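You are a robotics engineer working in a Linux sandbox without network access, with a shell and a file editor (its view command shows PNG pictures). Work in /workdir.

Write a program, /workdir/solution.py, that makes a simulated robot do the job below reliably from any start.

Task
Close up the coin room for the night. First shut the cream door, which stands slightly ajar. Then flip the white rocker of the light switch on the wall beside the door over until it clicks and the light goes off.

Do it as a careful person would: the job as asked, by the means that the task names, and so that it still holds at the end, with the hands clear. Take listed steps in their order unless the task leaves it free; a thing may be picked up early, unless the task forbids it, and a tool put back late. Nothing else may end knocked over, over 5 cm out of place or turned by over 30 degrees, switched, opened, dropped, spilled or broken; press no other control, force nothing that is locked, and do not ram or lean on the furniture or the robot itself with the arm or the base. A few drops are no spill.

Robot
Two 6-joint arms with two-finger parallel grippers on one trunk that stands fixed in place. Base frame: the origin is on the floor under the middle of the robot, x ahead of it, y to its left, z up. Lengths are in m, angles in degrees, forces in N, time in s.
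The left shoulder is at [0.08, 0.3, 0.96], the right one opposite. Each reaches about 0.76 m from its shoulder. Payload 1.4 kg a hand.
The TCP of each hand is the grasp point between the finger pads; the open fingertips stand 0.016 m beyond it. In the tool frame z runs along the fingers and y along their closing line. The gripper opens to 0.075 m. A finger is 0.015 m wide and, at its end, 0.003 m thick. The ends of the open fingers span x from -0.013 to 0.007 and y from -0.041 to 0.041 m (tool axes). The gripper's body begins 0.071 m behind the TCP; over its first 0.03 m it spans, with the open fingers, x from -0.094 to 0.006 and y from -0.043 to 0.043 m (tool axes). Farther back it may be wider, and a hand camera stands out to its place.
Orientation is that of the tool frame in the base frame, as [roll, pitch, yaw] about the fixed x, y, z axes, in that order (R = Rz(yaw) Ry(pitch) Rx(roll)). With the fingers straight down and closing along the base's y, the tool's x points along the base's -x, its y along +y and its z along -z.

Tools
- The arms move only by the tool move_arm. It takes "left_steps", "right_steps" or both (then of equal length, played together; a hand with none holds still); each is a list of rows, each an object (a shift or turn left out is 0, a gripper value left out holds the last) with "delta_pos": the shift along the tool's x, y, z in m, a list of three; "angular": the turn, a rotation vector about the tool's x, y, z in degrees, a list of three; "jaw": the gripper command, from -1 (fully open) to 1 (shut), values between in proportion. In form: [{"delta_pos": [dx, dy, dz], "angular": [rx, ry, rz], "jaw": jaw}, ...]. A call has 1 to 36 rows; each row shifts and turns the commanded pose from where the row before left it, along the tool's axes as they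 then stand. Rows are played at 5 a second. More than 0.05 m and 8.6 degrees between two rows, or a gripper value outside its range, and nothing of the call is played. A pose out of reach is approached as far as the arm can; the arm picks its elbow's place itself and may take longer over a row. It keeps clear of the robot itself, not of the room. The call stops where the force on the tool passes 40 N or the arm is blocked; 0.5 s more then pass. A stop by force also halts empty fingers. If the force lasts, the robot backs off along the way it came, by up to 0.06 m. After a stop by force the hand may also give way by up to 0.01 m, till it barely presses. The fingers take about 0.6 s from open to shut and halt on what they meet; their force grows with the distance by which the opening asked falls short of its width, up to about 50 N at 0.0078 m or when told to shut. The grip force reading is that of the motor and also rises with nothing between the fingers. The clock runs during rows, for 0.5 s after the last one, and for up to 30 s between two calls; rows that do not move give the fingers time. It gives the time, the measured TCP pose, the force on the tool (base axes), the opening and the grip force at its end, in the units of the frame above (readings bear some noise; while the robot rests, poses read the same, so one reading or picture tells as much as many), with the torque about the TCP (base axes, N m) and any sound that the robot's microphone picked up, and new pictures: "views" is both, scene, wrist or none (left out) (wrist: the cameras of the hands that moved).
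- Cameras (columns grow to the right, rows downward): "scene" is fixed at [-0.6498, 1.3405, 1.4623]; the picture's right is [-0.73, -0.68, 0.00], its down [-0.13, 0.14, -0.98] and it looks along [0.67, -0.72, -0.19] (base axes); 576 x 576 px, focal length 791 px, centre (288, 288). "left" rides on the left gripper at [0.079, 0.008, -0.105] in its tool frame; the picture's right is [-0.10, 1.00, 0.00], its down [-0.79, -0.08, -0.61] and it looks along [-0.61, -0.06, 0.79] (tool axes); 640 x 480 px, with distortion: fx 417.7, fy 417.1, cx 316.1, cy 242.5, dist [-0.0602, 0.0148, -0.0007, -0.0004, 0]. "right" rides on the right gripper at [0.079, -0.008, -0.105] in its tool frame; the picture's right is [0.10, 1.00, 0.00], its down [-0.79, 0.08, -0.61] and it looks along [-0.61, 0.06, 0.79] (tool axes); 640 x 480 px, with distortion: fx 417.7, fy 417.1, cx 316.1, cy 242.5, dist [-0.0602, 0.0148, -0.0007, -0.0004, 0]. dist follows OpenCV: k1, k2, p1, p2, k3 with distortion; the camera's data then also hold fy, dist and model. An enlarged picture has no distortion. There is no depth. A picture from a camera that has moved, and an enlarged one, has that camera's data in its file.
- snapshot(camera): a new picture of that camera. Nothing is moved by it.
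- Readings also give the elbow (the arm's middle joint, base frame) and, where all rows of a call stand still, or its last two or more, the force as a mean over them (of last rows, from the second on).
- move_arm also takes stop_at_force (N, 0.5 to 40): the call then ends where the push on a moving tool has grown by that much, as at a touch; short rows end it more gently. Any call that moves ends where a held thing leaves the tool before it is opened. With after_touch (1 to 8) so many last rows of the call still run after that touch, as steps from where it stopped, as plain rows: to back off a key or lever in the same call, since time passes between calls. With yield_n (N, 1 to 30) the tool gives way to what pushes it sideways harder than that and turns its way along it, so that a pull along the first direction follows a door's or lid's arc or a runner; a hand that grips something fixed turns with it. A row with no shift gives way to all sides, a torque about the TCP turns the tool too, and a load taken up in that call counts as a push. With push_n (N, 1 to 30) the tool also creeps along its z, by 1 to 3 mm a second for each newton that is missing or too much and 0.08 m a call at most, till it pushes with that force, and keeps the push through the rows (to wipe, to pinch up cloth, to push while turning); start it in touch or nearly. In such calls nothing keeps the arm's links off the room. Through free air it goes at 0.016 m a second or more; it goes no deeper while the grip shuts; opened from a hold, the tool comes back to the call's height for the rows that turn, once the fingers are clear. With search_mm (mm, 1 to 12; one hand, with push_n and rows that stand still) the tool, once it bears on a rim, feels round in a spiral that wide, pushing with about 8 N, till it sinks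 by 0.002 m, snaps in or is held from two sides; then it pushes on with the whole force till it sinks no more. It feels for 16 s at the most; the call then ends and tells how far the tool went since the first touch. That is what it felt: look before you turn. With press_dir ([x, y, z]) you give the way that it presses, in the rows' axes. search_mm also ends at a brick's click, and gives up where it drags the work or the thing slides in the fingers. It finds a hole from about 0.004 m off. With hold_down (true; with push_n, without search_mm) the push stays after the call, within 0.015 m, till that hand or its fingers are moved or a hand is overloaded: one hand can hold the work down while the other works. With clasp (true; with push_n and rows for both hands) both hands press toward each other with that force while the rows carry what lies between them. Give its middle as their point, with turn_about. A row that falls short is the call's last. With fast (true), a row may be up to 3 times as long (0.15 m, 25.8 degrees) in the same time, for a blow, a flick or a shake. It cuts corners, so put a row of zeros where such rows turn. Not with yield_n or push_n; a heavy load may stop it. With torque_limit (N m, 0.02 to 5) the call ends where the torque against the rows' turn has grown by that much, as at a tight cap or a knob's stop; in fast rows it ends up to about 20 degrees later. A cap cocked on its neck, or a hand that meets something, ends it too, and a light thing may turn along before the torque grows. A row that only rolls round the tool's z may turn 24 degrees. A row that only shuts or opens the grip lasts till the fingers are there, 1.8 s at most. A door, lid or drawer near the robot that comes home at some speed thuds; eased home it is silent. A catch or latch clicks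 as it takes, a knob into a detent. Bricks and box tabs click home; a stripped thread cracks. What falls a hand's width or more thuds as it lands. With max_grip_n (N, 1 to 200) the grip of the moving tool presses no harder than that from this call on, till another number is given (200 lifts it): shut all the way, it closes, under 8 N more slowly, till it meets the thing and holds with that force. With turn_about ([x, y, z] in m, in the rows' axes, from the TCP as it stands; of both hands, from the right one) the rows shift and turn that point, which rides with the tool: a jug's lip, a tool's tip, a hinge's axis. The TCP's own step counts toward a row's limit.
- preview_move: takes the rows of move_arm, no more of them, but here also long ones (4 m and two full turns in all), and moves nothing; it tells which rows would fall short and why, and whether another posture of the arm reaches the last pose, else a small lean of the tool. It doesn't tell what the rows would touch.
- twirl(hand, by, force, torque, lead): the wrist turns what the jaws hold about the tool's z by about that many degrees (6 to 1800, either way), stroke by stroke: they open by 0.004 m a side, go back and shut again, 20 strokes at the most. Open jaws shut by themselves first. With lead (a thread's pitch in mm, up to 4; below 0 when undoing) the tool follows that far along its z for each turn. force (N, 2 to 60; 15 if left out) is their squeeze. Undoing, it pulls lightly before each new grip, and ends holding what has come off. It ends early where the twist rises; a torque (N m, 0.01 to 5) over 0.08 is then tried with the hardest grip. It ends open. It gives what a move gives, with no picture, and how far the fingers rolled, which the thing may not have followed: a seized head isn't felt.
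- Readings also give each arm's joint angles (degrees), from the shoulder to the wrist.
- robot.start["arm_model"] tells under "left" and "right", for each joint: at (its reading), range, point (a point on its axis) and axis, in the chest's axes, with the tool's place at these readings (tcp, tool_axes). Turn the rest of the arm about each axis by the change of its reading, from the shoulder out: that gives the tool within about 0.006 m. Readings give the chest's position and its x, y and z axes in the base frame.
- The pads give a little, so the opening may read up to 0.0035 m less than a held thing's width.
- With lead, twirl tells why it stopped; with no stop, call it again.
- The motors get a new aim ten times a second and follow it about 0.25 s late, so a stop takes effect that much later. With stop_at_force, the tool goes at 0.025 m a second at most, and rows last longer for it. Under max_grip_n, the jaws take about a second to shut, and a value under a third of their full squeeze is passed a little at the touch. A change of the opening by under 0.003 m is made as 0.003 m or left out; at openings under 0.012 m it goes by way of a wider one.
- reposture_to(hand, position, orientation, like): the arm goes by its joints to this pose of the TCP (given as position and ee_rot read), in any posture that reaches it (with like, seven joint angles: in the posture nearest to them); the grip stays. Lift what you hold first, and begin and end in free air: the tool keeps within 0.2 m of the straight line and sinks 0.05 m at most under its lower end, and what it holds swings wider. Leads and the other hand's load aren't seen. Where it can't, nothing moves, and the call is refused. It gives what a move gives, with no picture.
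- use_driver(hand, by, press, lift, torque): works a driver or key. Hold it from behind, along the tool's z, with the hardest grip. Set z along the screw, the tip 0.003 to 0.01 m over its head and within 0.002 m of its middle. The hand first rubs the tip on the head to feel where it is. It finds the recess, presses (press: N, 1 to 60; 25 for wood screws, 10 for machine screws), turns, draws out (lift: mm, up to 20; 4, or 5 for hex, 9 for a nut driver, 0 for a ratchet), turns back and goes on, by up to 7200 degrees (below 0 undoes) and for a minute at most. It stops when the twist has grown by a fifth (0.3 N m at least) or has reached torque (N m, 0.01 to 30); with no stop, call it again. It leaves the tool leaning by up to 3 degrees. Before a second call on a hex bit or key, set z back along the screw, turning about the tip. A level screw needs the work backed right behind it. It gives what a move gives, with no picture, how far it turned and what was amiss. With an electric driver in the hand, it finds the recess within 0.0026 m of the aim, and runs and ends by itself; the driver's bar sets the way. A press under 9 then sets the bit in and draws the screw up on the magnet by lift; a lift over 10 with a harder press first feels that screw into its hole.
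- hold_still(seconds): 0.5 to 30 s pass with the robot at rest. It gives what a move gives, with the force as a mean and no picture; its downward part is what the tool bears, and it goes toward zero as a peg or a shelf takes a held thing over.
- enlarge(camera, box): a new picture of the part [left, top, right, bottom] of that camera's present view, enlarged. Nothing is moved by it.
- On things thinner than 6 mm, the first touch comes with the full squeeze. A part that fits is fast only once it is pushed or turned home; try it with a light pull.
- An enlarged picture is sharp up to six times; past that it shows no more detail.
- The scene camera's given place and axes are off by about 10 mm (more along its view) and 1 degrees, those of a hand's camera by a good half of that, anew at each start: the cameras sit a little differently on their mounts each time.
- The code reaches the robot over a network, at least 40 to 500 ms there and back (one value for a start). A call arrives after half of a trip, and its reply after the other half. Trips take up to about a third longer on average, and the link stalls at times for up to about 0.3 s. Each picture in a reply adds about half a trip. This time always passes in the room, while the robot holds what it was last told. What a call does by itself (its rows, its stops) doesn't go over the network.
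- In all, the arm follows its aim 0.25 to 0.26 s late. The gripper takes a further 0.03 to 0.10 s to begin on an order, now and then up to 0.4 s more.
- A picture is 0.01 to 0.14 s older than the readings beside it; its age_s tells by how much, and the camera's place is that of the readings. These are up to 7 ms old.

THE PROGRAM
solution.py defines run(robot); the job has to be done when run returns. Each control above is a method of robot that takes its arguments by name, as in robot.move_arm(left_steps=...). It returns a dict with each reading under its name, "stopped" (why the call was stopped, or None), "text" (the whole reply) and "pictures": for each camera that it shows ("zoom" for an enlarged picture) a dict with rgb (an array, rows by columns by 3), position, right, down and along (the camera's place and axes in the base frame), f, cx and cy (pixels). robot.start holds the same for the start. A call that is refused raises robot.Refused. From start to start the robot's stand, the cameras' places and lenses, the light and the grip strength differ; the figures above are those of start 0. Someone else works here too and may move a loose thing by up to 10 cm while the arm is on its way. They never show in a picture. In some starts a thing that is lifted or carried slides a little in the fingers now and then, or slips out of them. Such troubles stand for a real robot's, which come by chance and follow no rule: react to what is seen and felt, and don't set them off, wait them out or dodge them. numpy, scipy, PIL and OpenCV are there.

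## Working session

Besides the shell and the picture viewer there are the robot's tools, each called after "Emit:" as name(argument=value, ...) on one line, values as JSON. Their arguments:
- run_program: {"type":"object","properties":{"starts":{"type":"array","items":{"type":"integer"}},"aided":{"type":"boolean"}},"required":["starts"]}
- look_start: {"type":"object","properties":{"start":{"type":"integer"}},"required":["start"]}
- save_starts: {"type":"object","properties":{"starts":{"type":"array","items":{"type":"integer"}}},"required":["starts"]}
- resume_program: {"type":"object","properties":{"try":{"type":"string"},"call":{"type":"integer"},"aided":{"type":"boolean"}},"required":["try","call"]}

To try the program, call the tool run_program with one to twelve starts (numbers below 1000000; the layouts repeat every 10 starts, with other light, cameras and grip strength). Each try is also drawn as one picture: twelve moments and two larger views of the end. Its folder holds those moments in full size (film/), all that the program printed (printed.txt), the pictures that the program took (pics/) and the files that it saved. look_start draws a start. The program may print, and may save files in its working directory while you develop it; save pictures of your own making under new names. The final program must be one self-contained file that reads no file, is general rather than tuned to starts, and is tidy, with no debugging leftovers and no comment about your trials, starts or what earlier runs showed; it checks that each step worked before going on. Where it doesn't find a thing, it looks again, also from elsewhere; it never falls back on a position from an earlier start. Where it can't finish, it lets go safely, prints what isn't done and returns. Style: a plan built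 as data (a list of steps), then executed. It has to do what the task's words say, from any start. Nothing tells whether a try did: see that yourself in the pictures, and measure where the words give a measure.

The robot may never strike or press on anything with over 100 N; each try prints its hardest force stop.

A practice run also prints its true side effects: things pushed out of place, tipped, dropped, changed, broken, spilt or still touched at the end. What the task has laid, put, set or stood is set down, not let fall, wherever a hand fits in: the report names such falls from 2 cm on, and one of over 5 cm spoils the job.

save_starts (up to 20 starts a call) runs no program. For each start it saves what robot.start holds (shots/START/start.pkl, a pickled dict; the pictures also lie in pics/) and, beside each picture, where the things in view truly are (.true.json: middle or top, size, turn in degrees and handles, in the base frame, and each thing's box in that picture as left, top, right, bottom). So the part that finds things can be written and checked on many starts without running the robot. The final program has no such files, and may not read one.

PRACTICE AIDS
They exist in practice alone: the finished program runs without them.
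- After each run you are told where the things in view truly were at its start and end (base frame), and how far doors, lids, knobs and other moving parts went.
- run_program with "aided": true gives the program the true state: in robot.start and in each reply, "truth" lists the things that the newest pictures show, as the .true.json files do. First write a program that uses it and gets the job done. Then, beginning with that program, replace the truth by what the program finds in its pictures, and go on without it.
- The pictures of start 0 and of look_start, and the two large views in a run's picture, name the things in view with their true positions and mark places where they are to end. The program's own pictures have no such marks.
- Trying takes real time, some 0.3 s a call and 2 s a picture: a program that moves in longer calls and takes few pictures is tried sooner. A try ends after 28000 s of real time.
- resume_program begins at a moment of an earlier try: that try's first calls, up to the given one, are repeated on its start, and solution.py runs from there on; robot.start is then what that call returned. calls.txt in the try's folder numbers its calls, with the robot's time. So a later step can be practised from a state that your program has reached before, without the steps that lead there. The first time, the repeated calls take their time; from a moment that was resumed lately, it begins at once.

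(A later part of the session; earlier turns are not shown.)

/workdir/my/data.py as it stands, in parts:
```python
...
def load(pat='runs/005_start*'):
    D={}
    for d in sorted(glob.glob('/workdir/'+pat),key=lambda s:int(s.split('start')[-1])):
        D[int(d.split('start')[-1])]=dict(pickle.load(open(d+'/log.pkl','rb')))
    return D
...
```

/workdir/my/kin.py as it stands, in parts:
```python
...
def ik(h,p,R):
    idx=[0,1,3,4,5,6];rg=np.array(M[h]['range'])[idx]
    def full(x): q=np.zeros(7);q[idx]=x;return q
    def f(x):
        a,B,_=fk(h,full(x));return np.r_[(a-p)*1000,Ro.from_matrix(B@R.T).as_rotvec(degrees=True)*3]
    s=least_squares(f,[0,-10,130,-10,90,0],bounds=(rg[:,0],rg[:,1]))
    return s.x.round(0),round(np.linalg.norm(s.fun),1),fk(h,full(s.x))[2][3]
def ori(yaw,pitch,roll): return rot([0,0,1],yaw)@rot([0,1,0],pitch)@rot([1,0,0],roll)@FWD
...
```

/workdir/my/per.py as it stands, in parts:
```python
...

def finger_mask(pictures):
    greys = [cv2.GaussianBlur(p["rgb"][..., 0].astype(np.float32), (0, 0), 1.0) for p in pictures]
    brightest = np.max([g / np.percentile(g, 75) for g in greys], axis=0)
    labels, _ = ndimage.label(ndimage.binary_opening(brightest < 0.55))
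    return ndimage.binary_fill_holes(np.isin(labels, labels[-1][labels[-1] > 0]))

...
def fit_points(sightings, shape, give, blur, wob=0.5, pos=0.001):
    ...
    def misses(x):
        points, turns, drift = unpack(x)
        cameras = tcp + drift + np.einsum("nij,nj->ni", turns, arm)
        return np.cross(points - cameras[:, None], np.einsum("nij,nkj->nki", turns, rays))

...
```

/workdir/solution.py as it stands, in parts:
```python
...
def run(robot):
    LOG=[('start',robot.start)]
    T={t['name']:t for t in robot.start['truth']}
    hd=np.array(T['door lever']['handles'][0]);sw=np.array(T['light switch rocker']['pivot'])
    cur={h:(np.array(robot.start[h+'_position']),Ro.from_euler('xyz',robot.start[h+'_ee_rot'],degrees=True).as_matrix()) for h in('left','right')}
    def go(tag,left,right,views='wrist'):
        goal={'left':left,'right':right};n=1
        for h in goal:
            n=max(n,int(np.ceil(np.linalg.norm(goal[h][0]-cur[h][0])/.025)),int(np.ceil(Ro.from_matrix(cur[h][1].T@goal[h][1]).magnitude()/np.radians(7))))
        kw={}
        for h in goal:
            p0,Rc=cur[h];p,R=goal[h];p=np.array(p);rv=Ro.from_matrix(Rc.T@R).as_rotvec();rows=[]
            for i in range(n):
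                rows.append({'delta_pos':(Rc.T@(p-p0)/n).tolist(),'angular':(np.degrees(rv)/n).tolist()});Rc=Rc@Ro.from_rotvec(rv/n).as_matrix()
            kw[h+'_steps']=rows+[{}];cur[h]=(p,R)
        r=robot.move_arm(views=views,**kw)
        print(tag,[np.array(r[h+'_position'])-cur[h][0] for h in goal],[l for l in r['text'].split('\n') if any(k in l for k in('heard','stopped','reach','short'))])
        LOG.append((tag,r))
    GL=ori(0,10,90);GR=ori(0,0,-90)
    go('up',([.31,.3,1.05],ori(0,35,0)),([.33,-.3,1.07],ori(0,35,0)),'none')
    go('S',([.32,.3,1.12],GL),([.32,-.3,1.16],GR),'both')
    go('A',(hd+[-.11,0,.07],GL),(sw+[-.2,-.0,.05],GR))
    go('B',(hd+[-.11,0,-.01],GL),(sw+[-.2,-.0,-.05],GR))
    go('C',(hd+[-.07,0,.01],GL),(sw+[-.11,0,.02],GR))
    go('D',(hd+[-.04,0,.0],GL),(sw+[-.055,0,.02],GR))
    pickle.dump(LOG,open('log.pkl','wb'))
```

```bash
cd /workdir; cat > my/main.py <<'EOF'
"""Close up the room: shut the door by its lever, then switch the light off.

The robot faces the wall that holds the door and the switch. Both are found with
the hand cameras. Each camera is placed by the fingertips that it sees, and each
thing is measured over several views on the way to it, so that the errors of the
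arm's readings drop out. The plan is the list PLAN at the end of the file.

Lengths are in m and angles in degrees; a pose is (position, 3 x 3 tool axes).
"""
from typing import Callable, NamedTuple

import cv2
import numpy as np
from scipy import ndimage
from scipy.optimize import least_squares
from scipy.spatial.transform import Rotation

AHEAD, LEFT, UP = np.eye(3)
OPEN, SHUT = -1, 1
FINGERTIP = np.array([0.004, 0.039, 0.016])  # an open finger's visible end, tool axes

# Where the hands search from: (ahead, outward, height, turn outward, dip).
SEARCH_POSES = [
    (0.32, 0.30, 1.18, 0, 0),
    (0.32, 0.30, 1.06, 0, 10),
    (0.32, 0.30, 1.30, 0, 0),
    (0.32, 0.36, 1.18, 25, 0),
    (0.32, 0.36, 1.06, 25, 10),
    (0.32, 0.30, 1.00, 0, 25),
    (0.32, 0.22, 1.24, -10, 0),
    (0.32, 0.22, 1.10, -10, 10),
]
# Shifts to try where a view doesn't show the whole thing: (ahead, outward, up).
NUDGES = [(0, 0, 0), (-0.01, 0.025, 0), (-0.01, 0, 0.02), (-0.01, 0, -0.02), (-0.01, -0.025, 0)]

LEVER_TURNS = (41, 46, 51)  # the hand's turn at the first and at later attempts
FIRM = 0.010  # how far the soft arm's aim leads the hand at a firm touch (about 12 N)
CLEARANCE = 0.12  # how far a hand draws back when it has let go


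class Failed(Exception):
    """A step did not have the effect that it should have."""


def require(condition, complaint):
    if not condition:
        raise Failed(complaint)


def rotation(axis, degrees):
    return Rotation.from_rotvec(axis * degrees, degrees=True).as_matrix()


def turn_between(axes, other_axes):
    """The rotation vector from one orientation to another, in the first one's axes."""
    return Rotation.from_matrix(axes.T @ other_axes).as_rotvec(degrees=True)


# --- Seeing -------------------------------------------------------------------------


def camera_axes(picture):
    return np.array([picture["right"], picture["down"], picture["along"]], float)


def lens(picture):
    matrix = np.array([[picture["f"], 0, picture["cx"]],
                       [0, picture.get("fy", picture["f"]), picture["cy"]],
                       [0, 0, 1]], float)
    return matrix, np.array(picture.get("dist", np.zeros(5)), float)


def brightness(picture):
    return float(np.mean(picture["rgb"]))


def gripper_mask(pictures):
    """The open gripper: what is dark in all the pictures and joins their lower edge."""
    reds = [cv2.GaussianBlur(p["rgb"][..., 0].astype(np.float32), (0, 0), 1.0) for p in pictures]
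    brightest = np.max([red / max(np.percentile(red, 75), 1) for red in reds], axis=0)
    labels, _ = ndimage.label(ndimage.binary_opening(brightest < 0.55))
    return ndimage.binary_fill_holes(np.isin(labels, labels[-1][labels[-1] > 0]))


def camera_mount(picture, tool_axes, gripper):
    """The camera's place in the tool frame: where its rays to the two fingertips meet."""
    half = gripper.shape[1] // 2
    normal, moment = np.zeros((3, 3)), np.zeros(3)
    for first, finger in ((0, -1), (half, 1)):
        rows, columns = np.nonzero(gripper[:, first:first + half])
        require(len(rows) > 0, "a hand camera doesn't show its fingers")
        tip = np.array([[[first + columns[rows <= rows.min() + 4].mean(), rows.min()]]])
        ray = np.append(cv2.undistortPoints(tip, *lens(picture)), 1)
        ray = ray @ camera_axes(picture) @ tool_axes
        across = np.eye(3) - np.outer(ray, ray) / (ray @ ray)
        normal += across
        moment += across @ (FINGERTIP * [1, finger, 1])
    return np.linalg.solve(normal, moment)


class WallView:
    """A picture redrawn upright and square to the wall, 1 px a mm at the given distance."""

    def __init__(self, picture, gripper, distance):
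        self.scale = 1000 * distance
        self.middle = np.round(np.array([1.4, 0.9]) * self.scale)
        grid = np.stack(np.meshgrid(*(np.arange(2 * half) for half in self.middle)), axis=-1)
        local = self.rays(grid) @ camera_axes(picture).T
        flat = local[..., :2] / np.maximum(local[..., 2:], 0.05)
        matrix, dist = lens(picture)
        square = np.minimum((flat ** 2).sum(axis=-1, keepdims=True), 2)
        flat *= 1 + dist[0] * square + dist[1] * square ** 2
        source = (flat * matrix.diagonal()[:2] + matrix[:2, 2]).astype(np.float32)
        self.rgb = cv2.remap(picture["rgb"].astype(np.float32), source, None,
                             cv2.INTER_LINEAR, borderMode=cv2.BORDER_REPLICATE)
        unhidden = ~ndimage.binary_dilation(gripper, iterations=3)
        self.clear = cv2.remap(unhidden.astype(np.uint8), source, None, cv2.INTER_NEAREST) > 0

    def rays(self, pixels):
        """The directions, in base axes, in which these pixels lie from the camera."""
        slopes = (np.asarray(pixels, float) - self.middle) / self.scale
        return np.concatenate([np.ones_like(slopes[..., :1]), -slopes], axis=-1)

    def shows_whole(self, pixels):
        """Whether these pixels keep off the fingers and the picture's edge."""
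        inner = cv2.erode(self.clear.astype(np.uint8), np.ones((9, 9), np.uint8), borderValue=0)
        return bool(inner[pixels[:, 1], pixels[:, 0]].all())


def find_lever(view):
    """The left and right end of the polished bar: the strongest level run of streaks."""
    grey = np.log(cv2.GaussianBlur(view.rgb.mean(axis=-1), (0, 0), sigmaX=1.0, sigmaY=0.5) + 10)
    upright = np.ones((15, 1), np.uint8)
    streaks = (cv2.morphologyEx(grey, cv2.MORPH_CLOSE, upright)
               - cv2.morphologyEx(grey, cv2.MORPH_OPEN, upright))
    shine = cv2.GaussianBlur(np.minimum(streaks, 0.6) * view.clear, (0, 0), sigmaX=0.5, sigmaY=4)
    gain = np.where(view.clear, shine - 0.22, -1.0)
    bend_cost = 0.05
    total = np.zeros_like(gain)
    for column in range(1, gain.shape[1]):
        before = total[:, column - 1]
        before = np.maximum(before, ndimage.maximum_filter1d(before, 3) - bend_cost)
        total[:, column] = np.maximum(before + gain[:, column], 0)
    row, column = np.unravel_index(total.argmax(), total.shape)
    run = []
    while total[row, column] > 0 and 0 < row < len(total) - 1:
        run.append((column, row))
        column -= 1
        row += np.argmax(total[row - 1:row + 2, column] - [bend_cost, 0, bend_cost]) - 1
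    if len(run) < 70 or total.max() < 15 or not view.shows_whole(np.array(run)):
        return None
    return np.array([run[-1], run[0]], float)


def edge_line(image, start, end):
    """The dark-to-bright edge along one side of a clockwise outline, as a homogeneous line."""
    along = (end - start) / np.linalg.norm(end - start)
    inward = np.array([-along[1], along[0]])
    feet = start + np.linspace(0.15, 0.85, 25)[:, None] * (end - start)
    offsets = np.linspace(-6, 6, 49)
    spots = feet[:, None] + offsets[:, None] * inward
    profiles = ndimage.map_coordinates(image, [spots[..., 1], spots[..., 0]], order=1)
    rise = np.gradient(profiles, axis=1)
    weight = np.maximum(rise - 0.6 * rise.max(axis=1, keepdims=True), 0) + 1e-9
    points = feet + (weight @ offsets / weight.sum(axis=1))[:, None] * inward
    dx, dy, x, y = cv2.fitLine(points.astype(np.float32), cv2.DIST_L1, 0, 0.01, 0.01).ravel()
    return np.cross([x, y, 1], [x + dx, y + dy, 1])


def find_rocker(view):
    """The corners, clockwise from the top left, of a white oblong in a darker surround."""
    blue = cv2.GaussianBlur(view.rgb[..., 2], (0, 0), 1.0)
    corners, best = None, 0.2
    for level in np.geomspace(30, 240, 25):
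        bright = ((blue > level) & view.clear).astype(np.uint8)
        for outline in cv2.findContours(bright, cv2.RETR_LIST, cv2.CHAIN_APPROX_NONE)[0]:
            area = -cv2.contourArea(outline, oriented=True)  # holes count below zero
            if not 600 < area < 12000:
                continue
            middle, size, angle = box = cv2.minAreaRect(outline)
            fill = area / np.prod(size)
            if fill < 0.85 or max(size) > 1.8 * min(size) or not view.shows_whole(outline[:, 0]):
                continue
            frame = cv2.boxPoints((middle, (1.25 * size[0], 1.25 * size[1]), angle))
            ring = np.concatenate([np.linspace(frame[k - 1], frame[k], 12) for k in range(4)])
            around = ndimage.map_coordinates(blue, ring.T[::-1], order=1, mode="nearest")
            inside = cv2.getRectSubPix(blue, (15, 15), middle).mean()
            score = fill * np.log((inside + 1) / (np.percentile(around, 75) + 1))
            if score > best:
                corners, best = cv2.boxPoints(box).astype(float), score
    if corners is None:
        return None
    spokes = corners - corners.mean(axis=0)
    corners = corners[np.argsort(np.arctan2(spokes[:, 1], spokes[:, 0]))]
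    for _ in range(2):
        lines = [edge_line(blue, corners[k], corners[(k + 1) % 4]) for k in range(4)]
        crossings = np.array([np.cross(lines[k - 1], lines[k]) for k in range(4)])
        corners = crossings[:, :2] / crossings[:, 2:]
    return corners


class Thing(NamedTuple):
    """How a thing is found and measured."""
    name: str
    find: Callable  # its points in a WallView, or None
    shape: np.ndarray  # those points about their middle, at a usual size
    give: tuple  # how far a point may stray from that shape, along x, y and z
    blur: float  # how far a ray may miss its point
    dip: float  # how far the hand points down while it works there
    views: list  # where the hand looks from: (short of the thing, above it)


LEVER = Thing("door lever", find_lever, np.array([[0, 0.06, 0], [0, -0.06, 0]]),
              give=(0.010, 0.003, 0.005), blur=0.002, dip=10,
              views=[(0.13, 0.06), (0.12, 0.0), (0.085, 0.03), (0.05, 0.005)])
ROCKER = Thing("light switch", find_rocker,
               np.array([[0, 1, 1], [0, -1, 1], [0, -1, -1], [0, 1, -1]]) * [0, 0.022, 0.028],
               give=(0.003, 0.002, 0.002), blur=0.0004, dip=0,
               views=[(0.22, 0.025), (0.17, -0.025), (0.12, 0.0), (0.08, 0.01)])


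class Fix(NamedTuple):
    """Where a thing is, in terms of the arm's readings at the last look."""
    points: np.ndarray
    outline: np.ndarray  # the last look's points, laid on the upright plane through the thing
    skew: np.ndarray  # the rotation from the hand's read axes to its true ones
    miss: float  # the farthest that a ray passes from its point

    @property
    def middle(self):
        return self.points.mean(axis=0)


def triangulate(thing, sightings):
    """Fit a thing's points, its size and the errors of the hand's readings to all sightings.

    A sighting is (the TCP, the way from it to the camera, the rays to the points), as
    read. From a single one, the distance follows from the thing's usual size.
    """
    tcps, mounts, rays = (np.array(part) for part in zip(*sightings))
    units = rays / np.linalg.norm(rays, axis=-1, keepdims=True)
    bearing = rays[-1].mean(axis=0)
    distance = np.linalg.norm(thing.shape) / np.linalg.norm(rays[-1] - bearing)
    guess = tcps[-1] + mounts[-1] + distance * bearing
    ends = np.cumsum([3, 1, 3, thing.shape.size, tcps.size, tcps.size])

    def model(unknowns):
        """All unknowns but the place count in multiples of their expected spread."""
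        place, growth, skew, stray, wobble, drift = np.split(unknowns, ends[:-1])
        points = (guess + 0.1 * place + thing.shape * np.exp(0.3 * growth)
                  + stray.reshape(-1, 3) * thing.give)
        skews = Rotation.from_rotvec(5 * skew + 0.7 * wobble.reshape(-1, 3), degrees=True)
        drift = 0.001 * drift.reshape(-1, 3)
        cameras = tcps + drift + skews.apply(mounts)
        true_rays = np.einsum("nij,nkj->nki", skews.as_matrix(), units)
        misses = np.cross(points - cameras[:, None], true_rays)
        points, camera = points - drift[-1], cameras[-1] - drift[-1]
        outline = camera + true_rays[-1] / true_rays[-1, :, :1] * (points[:, 0].mean() - camera[0])
        return misses, Fix(points, outline, skews.as_matrix()[-1],
                           np.linalg.norm(misses, axis=-1).max())

    fit = least_squares(lambda x: np.append(model(x)[0] / thing.blur, x[3:]), np.zeros(ends[-1]))
    return model(fit.x)[1]


# --- Moving -------------------------------------------------------------------------


class Hand:
    """One arm with its gripper and camera. `aim` is the pose that it was last told."""

    def __init__(self, robot, side):
        self.robot, self.side = robot, side
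        self.outward = 1 if side == "left" else -1
        self.reply = robot.start
        self.aim = self.pose
        self.gripper = self.mount = None

    @property
    def position(self):
        return np.array(self.reply[self.side + "_position"], float)

    @property
    def pose(self):
        angles = self.reply[self.side + "_ee_rot"]
        return self.position, Rotation.from_euler("xyz", angles, degrees=True).as_matrix()

    @property
    def opening(self):
        return self.reply[self.side + "_gripper_width"]

    @property
    def picture(self):
        return self.reply["pictures"][self.side]

    @property
    def heard_click(self):
        return any(line.startswith("heard") and "click" in line
                   for line in self.reply["text"].splitlines())

    def facing(self, dip, swing=0, roll=90):
        """Tool axes with the fingers ahead; rolled, they close upright, the camera outside."""
        return (rotation(UP, self.outward * swing) @ rotation(LEFT, 90 + dip)
                @ rotation(UP, self.outward * roll))

    def play(self, rows, look=False):
        self.reply = self.robot.move_arm(**{self.side + "_steps": rows},
                                         views="wrist" if look else "none")
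        if self.reply["stopped"] or "out of reach" in self.reply["text"]:
            self.aim = self.pose
        require(not self.reply["stopped"], f"the {self.side} hand was {self.reply['stopped']}")

    def follow(self, poses, look=False):
        """Move the aim through these poses, one a row."""
        rows = []
        for position, axes in poses:
            rows.append({"delta_pos": ((position - self.aim[0]) @ self.aim[1]).tolist(),
                         "angular": turn_between(self.aim[1], axes).tolist()})
            self.aim = position, axes
        self.play(rows + [{}] * look, look)

    def move(self, position, axes=None, stride=0.02, look=False):
        """Move the aim along a straight line, by about `stride` a row."""
        start, start_axes = self.aim
        turn = np.zeros(3) if axes is None else turn_between(start_axes, axes)
        count = max(np.linalg.norm(position - start) / stride, np.linalg.norm(turn) / 7)
        shares = np.linspace(0, 1, int(np.clip(np.ceil(count), 1, 35)) + 1)[1:]
        self.follow([(start + share * (position - start), start_axes @ rotation(turn, share))
                     for share in shares], look)

    def settle(self, position, within):
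        """Bring the hand itself to a position, making up for its sag and friction."""
        for _ in range(4):
            self.move(self.aim[0] + position - self.position, stride=0.008)
            if np.linalg.norm(position - self.position) < within:
                return
        require(np.linalg.norm(position - self.position) < 2 * within,
                f"the {self.side} hand doesn't get to where it should")

    def swing(self, centre, degrees, stride):
        """Turn the aim about the level axis that runs ahead through `centre`."""
        start, axes = self.aim
        angles = np.linspace(0, degrees, min(int(abs(degrees) / stride), 35) + 2)[1:]
        self.follow([(centre + turn @ (start - centre), turn @ axes)
                     for turn in (rotation(AHEAD, angle) for angle in angles)])

    def press(self, direction, stride, limit, lead=FIRM, until_click=False, trailing=False):
        """Creep on till something holds the hand back; false where it went `limit` freely.

        A trailing hand goes along sideways with what it holds.
        """
        start = last = self.position
        for _ in range(int((limit + 3 * lead) / stride) + 1):
            sideways = (self.position - last) * LEFT * trailing
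            last = self.position
            self.move(self.aim[0] + stride * direction + sideways, stride=0.004)
            if (self.aim[0] - self.position) @ direction > lead:
                return True
            if until_click and self.heard_click:
                return True
            if (self.position - start) @ direction > limit:
                break
        return False

    def grip(self, jaw):
        self.play([{"jaw": jaw}, {}, {}])

    def relax(self):
        """Take the strain off whatever the hand holds or touches."""
        self.move(*self.pose, stride=0.005)

    def sight(self, thing, distance):
        """A sighting of the thing in the hand's last picture, or None."""
        view = WallView(self.picture, self.gripper, np.clip(distance, 0.12, 0.5))
        pixels = thing.find(view)
        if pixels is None:
            return None
        position, axes = self.pose
        return position, axes @ self.mount, view.rays(pixels)


# --- The steps ----------------------------------------------------------------------


class Job:
    """What the steps share."""

    def __init__(self, robot):
        self.robot = robot
        self.hands = [Hand(robot, "left"), Hand(robot, "right")]
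        self.attempt = 0
        self.found = {}  # the newest Fix of each thing, by name
        self.hand = None  # the hand that is near the door or the wall
        self.spindle = None  # from the hand to the lever's axis, as it was gripped
        self.tip_side = 0  # 1 where the lever points to the left, -1 to the right
        self.turned = 0  # how far the hand holds the lever turned about AHEAD


def raise_hands(job):
    """Lift the hands to face the wall, and place each camera by its fingertips."""
    ahead, outward, height, _, dip = SEARCH_POSES[0]
    for hand in job.hands:
        pictures = [job.robot.start["pictures"][hand.side]]
        for z, axes in ((height - 0.12, hand.facing(35, roll=0)),
                        (height + 0.04 * job.attempt, hand.facing(dip))):
            hand.move(np.array([ahead, hand.outward * outward, z]), axes, look=True)
            pictures.append(hand.picture)
        position, axes = hand.pose
        hand.gripper = gripper_mask(pictures)
        hand.mount = camera_mount(hand.picture, axes, hand.gripper)
        stated = (hand.picture["position"] - position) @ axes
        require(np.linalg.norm(hand.mount - stated) < 0.07,
                f"the {hand.side} camera doesn't show the fingertips clearly")


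def search(job, *things):
    """Look from pose after pose till each thing is seen whole by the hand on its side."""
    missing = {thing.name: thing for thing in things}
    for ahead, outward, height, swing, dip in SEARCH_POSES:
        for hand in job.hands:
            hand.move(np.array([ahead, hand.outward * outward, height]),
                      hand.facing(dip, swing), look=True)
            for thing in list(missing.values()):
                sighting = hand.sight(thing, 0.32)
                fix = sighting and triangulate(thing, [sighting])
                if fix and hand.outward * fix.middle[1] > -0.05 and 0.38 < fix.middle[0] < 0.85:
                    job.found[thing.name] = fix
                    del missing[thing.name]
            if not missing:
                return
    raise Failed("nowhere to be seen: " + ", ".join(missing))


def measure(job, thing):
    """Close in on a thing view by view, fixing its place anew from all the views so far."""
    fix = job.found[thing.name]
    hand = job.hand = job.hands[0 if fix.middle[1] > 0 else 1]
    sightings = []
    for short, above in thing.views:
        for nudge in NUDGES:
            offset = np.array([-short, 0.45 * short, above]) + nudge
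            hand.move(fix.middle + offset * [1, hand.outward, 1], hand.facing(thing.dip), look=True)
            sighting = hand.sight(thing, fix.middle[0] - hand.picture["position"][0])
            if sighting:
                break
        require(sighting, f"the {thing.name} is lost from sight")
        sightings.append(sighting)
        fix = triangulate(thing, sightings)
        require(fix.miss < 4 * thing.blur, f"the views of the {thing.name} disagree")
    job.found[thing.name] = fix


def grip_lever(job):
    """Take the bar past its middle. Its spindle is at the end toward the wall with the switch."""
    hand, lever = job.hand, job.found[LEVER.name]
    job.tip_side = 1 if lever.middle[1] > job.found[ROCKER.name].middle[1] else -1
    tip, heel = lever.points[::job.tip_side]
    spindle = heel + 0.05 * (tip - heel)
    hold = heel + 0.65 * (tip - heel)
    hand.settle(hold - 0.04 * AHEAD, within=0.006)
    hand.settle(hold + 0.006 * AHEAD, within=0.006)
    hand.grip(SHUT)
    require(0.008 < hand.opening < 0.03, "the fingers missed the lever")
    hand.relax()
    job.spindle = (spindle - hold) * LEFT


def turn_lever_down(job):
    """Draw the latch, so that the door can close without force."""
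    hand = job.hand
    before = hand.position
    job.turned = -job.tip_side * LEVER_TURNS[job.attempt]
    hand.swing(hand.aim[0] + job.spindle, job.turned, stride=3)
    require(hand.opening > 0.008, "the lever slipped from the fingers")
    require(before[2] - hand.position[2] > 0.4 * np.linalg.norm(job.spindle),
            "the lever doesn't turn")


def ease_door_home(job):
    require(job.hand.press(AHEAD, stride=0.006, limit=0.25, trailing=True),
            "the door doesn't come to a stop")
    require(job.hand.opening > 0.008, "the lever slipped from the fingers")


def let_lever_up(job):
    """Bring the lever back level, still bearing on the door, so that the latch takes."""
    turned, job.turned = job.turned, 0
    job.hand.swing(job.hand.aim[0] + rotation(AHEAD, turned) @ job.spindle, -turned, stride=1.5)


def test_latch(job):
    """Pull lightly on the level lever: a latched door stays where it is."""
    hand = job.hand
    home = hand.position
    latched = hand.press(-AHEAD, stride=0.004, limit=0.012)
    hand.move(hand.aim[0] + (home - hand.aim[0]) * AHEAD, stride=0.004)
    require(latched, "the door isn't latched")


def press_rocker(job):
    """Press the raised half of the rocker till it clicks, and see that the room goes dark.

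    Seen from aside, the raised end looks the wider one, as more of its flank shows.
    """
    hand, rocker = job.hand, job.found[ROCKER.name]
    top, bottom = rocker.outline[:2], rocker.outline[2:]
    ends = sorted((top, bottom), key=lambda end: -np.linalg.norm(end[0] - end[1]))
    lit = brightness(job.robot.snapshot(camera="scene")["pictures"]["scene"])
    hand.grip(SHUT)
    for end in ends:
        spot = rocker.middle + 0.65 * (end.mean(axis=0) - rocker.middle)
        fingertips = rocker.skew @ hand.pose[1] @ (FINGERTIP * [0, 0, 1])
        ready = spot - fingertips - 0.02 * AHEAD
        hand.settle(ready, within=0.003)
        hand.press(AHEAD, stride=0.0025, limit=0.035, until_click=True)
        hand.move(ready, stride=0.008)
        if brightness(job.robot.snapshot(camera="scene")["pictures"]["scene"]) < 0.5 * lit:
            return
    raise Failed("the light is still on")


def let_go(job):
    """Leave what the working hand holds or touches at rest, and draw the hand clear."""
    hand = job.hand
    if hand is None:
        return
    if job.turned:
        let_lever_up(job)
    hand.relax()
    hand.grip(OPEN)
    require(hand.opening > 0.06, f"the {hand.side} hand doesn't open")
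    hand.aim = hand.pose
    back = min(CLEARANCE, max(hand.position[0] - SEARCH_POSES[0][0], 0))
    clear = hand.position - back * AHEAD
    hand.move(clear, stride=0.012)
    require(hand.position[0] < clear[0] + 0.03, f"the {hand.side} hand isn't clear")
    job.hand = None


# --- The plan -----------------------------------------------------------------------

ATTEMPTS = len(LEVER_TURNS)

# Each goal with its steps, a step being (function, arguments...). A step that fails has
# the hand let go and its goal begun again; no goal is begun before the last is reached.
PLAN = [
    ("raise the hands", [
        (raise_hands,),
    ]),
    ("shut the door", [
        (search, LEVER, ROCKER),
        (measure, LEVER),
        (grip_lever,),
        (turn_lever_down,),
        (ease_door_home,),
        (let_lever_up,),
        (test_latch,),
        (let_go,),
    ]),
    ("switch the light off", [
        (search, ROCKER),
        (measure, ROCKER),
        (press_rocker,),
        (let_go,),
    ]),
]


def carry_out(job, steps):
    """Run steps in order; false as soon as one of them fails."""
    for action, *arguments in steps:
        try:
            action(job, *arguments)
        except (Failed, job.robot.Refused) as trouble:
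            print(f"{action.__name__.replace('_', ' ')}: {trouble}")
            return False
    return True


def reach_goal(job, steps):
    for job.attempt in range(ATTEMPTS):
        if carry_out(job, steps):
            return True
        if not any(carry_out(job, [(let_go,)]) for _ in range(2)):
            break
    return False


def run(robot):
    job = Job(robot)
    for index, (goal, steps) in enumerate(PLAN):
        if not reach_goal(job, steps):
            print("Not done: " + "; ".join(left for left, _ in PLAN[index:]))
            return
        print("Done: " + goal)
EOF
cat > my/wrap.py <<'EOF'


# ---- development wrapper
import pickle as _pk
_run=run
_carry=carry_out
_LOG=[];_cur=['']
def carry_out(job,steps):
    for s in steps:
        _cur[0]=s[0].__name__
        ok=_carry(job,[s])
        if s[0] in (search,measure): _LOG.append(('fix',{k:tuple(v) for k,v in job.found.items()}))
        if not ok: return False
    return True
class _R:
    def __init__(s,r): s.r=r;s.start=r.start;s.Refused=r.Refused
    def snapshot(s,**k): return s.r.snapshot(**k)
    def move_arm(s,**k):
        r=s.r.move_arm(**k);_LOG.append((_cur[0],'left' if 'left_steps' in k else 'right',k,r));return r
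def run(robot):
    _LOG.append(('start',robot.start))
    try: _run(_R(robot))
    finally: _pk.dump(_LOG,open('log.pkl','wb'))
EOF
cat > my/show.py <<'EOF'
import pickle,sys,numpy as np
np.set_printoptions(precision=4,suppress=True,linewidth=200)
for e in pickle.load(open(sys.argv[1]+'/log.pkl','rb')):
    if e[0]=='fix': print('FIX',{k:(v[0].mean(0),round(v[3]*1000,1)) for k,v in e[1].items()})
    elif e[0]!='start':
        st,h,k,r=e
        if len(sys.argv)>2 and st not in sys.argv[2:]: continue
        print(st[:9],h[0],r['clock'],r[h+'_position'],r[h+'_contact_force'],r[h+'_gripper_width'],[t['now'] for t in r.get('truth',[])],*[l[:150] for l in r['text'].split('\n') if any(w in l for w in('heard','stopped','reach'))])
EOF
cat my/main.py my/wrap.py > solution.py; cd my; python3 -c "
from kin import *
import main
class H(main.Hand):
    def __init__(s,o): s.outward=o
print(np.abs(H(1).facing(10,25)-ori(25,10,90)).max(),np.abs(H(-1).facing(10,25)-ori(-25,10,-90)).max())
for a,o,z,sw,d in main.SEARCH_POSES: print((a,o,z,sw,d),*ik('left',np.array([a,o,z]),ori(sw,d,90)))
for s,u in main.LEVER.views: print(*ik('left',np.array([.455-s,.175+.45*s,1.01+u]),ori(0,10,90)))
"
```

```text
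2.7755575615628914e-17 2.7755575615628914e-17
(0.32, 0.3, 1.18, 0, 0) [ 25. -60. 143.   6. 115. -90.] 0.0 [-0.128  0.388  1.094]
(0.32, 0.3, 1.06, 0, 10) [ 25. -64. 162.   4. 114. -85.] 0.0 [-0.138  0.39   1.075]
(0.32, 0.3, 1.3, 0, 0) [ 25. -46. 111.  24. 115. -90.] 0.0 [-0.093  0.372  1.144]
(0.32, 0.36, 1.18, 25, 0) [ 21. -50. 142.  -2. 136. -90.] 0.0 [-0.111  0.367  1.128]
(0.32, 0.36, 1.06, 25, 10) [ 21. -51. 159.  -4. 135. -80.] 0.0 [-0.112  0.365  1.128]
(0.32, 0.3, 1.0, 0, 25) [ 22. -57. 161.  13. 110. -80.] 0.0 [-0.126  0.375  1.105]
(0.32, 0.22, 1.24, -10, 0) [ 47. -48. 128.  10. 127. -90.] 0.0 [-0.06   0.428  1.138]
(0.32, 0.22, 1.1, -10, 10) [ 46. -53. 151.   5. 126. -83.] 0.0 [-0.073  0.438  1.118]
[ 48. -47. 156.  -4. 137. -79.] 0.0 [-0.057  0.427  1.14 ]
[ 46. -36. 167. -27. 135. -80.] 0.0 [-0.034  0.397  1.173]
[ 42. -28. 157. -26. 131. -81.] 0.0 [-0.018  0.369  1.193]
[ 39. -12. 155. -40. 128. -82.] 0.0 [0.032 0.322 1.218]
```

Emit:
run_program(starts=[4], aided=true)

```text
start 4: the program ran to its end; ended at 98 s after 64 calls; force stops 0; side effects: none; picture: runs/006_start4/film.png
truly, at the start (base frame, m): door middle [0.574, 0.45, 0.999], turned to 7.0 degrees (shut 0.0, open 100.0); light switch rocker middle [0.586, -0.25, 1.243], turned to 7.0 degrees (shut -7.0, open 7.0); door lever middle [0.539, 0.164, 1.021], turned to -0.0 degrees (shut 0.0, open 40.0)
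truly, at the end (base frame, m): door middle [0.621, 0.45, 0.999], turned to 0.1 degrees (shut 0.0, open 100.0); light switch rocker middle [0.586, -0.25, 1.243], turned to -6.9 degrees (shut -7.0, open 7.0); door lever middle [0.62, 0.161, 1.021], turned to -0.0 degrees (shut 0.0, open 40.0)
truly, parts that move: door turns from 0 (shut) to 100 (open) degrees: 7 at the start, -0 to 7 on the way, 0.1 at the end; light switch rocker turns from -7 (shut) to 7 (open) degrees: 7 at the start, -6.9 to 7 on the way, -6.9 at the end; door lever turns from 0 (shut) to 40 (open) degrees: -0 at the start, -0 to 37.6 on the way, -0 at the end
Done: raise the hands
Done: shut the door
Done: switch the light off
```

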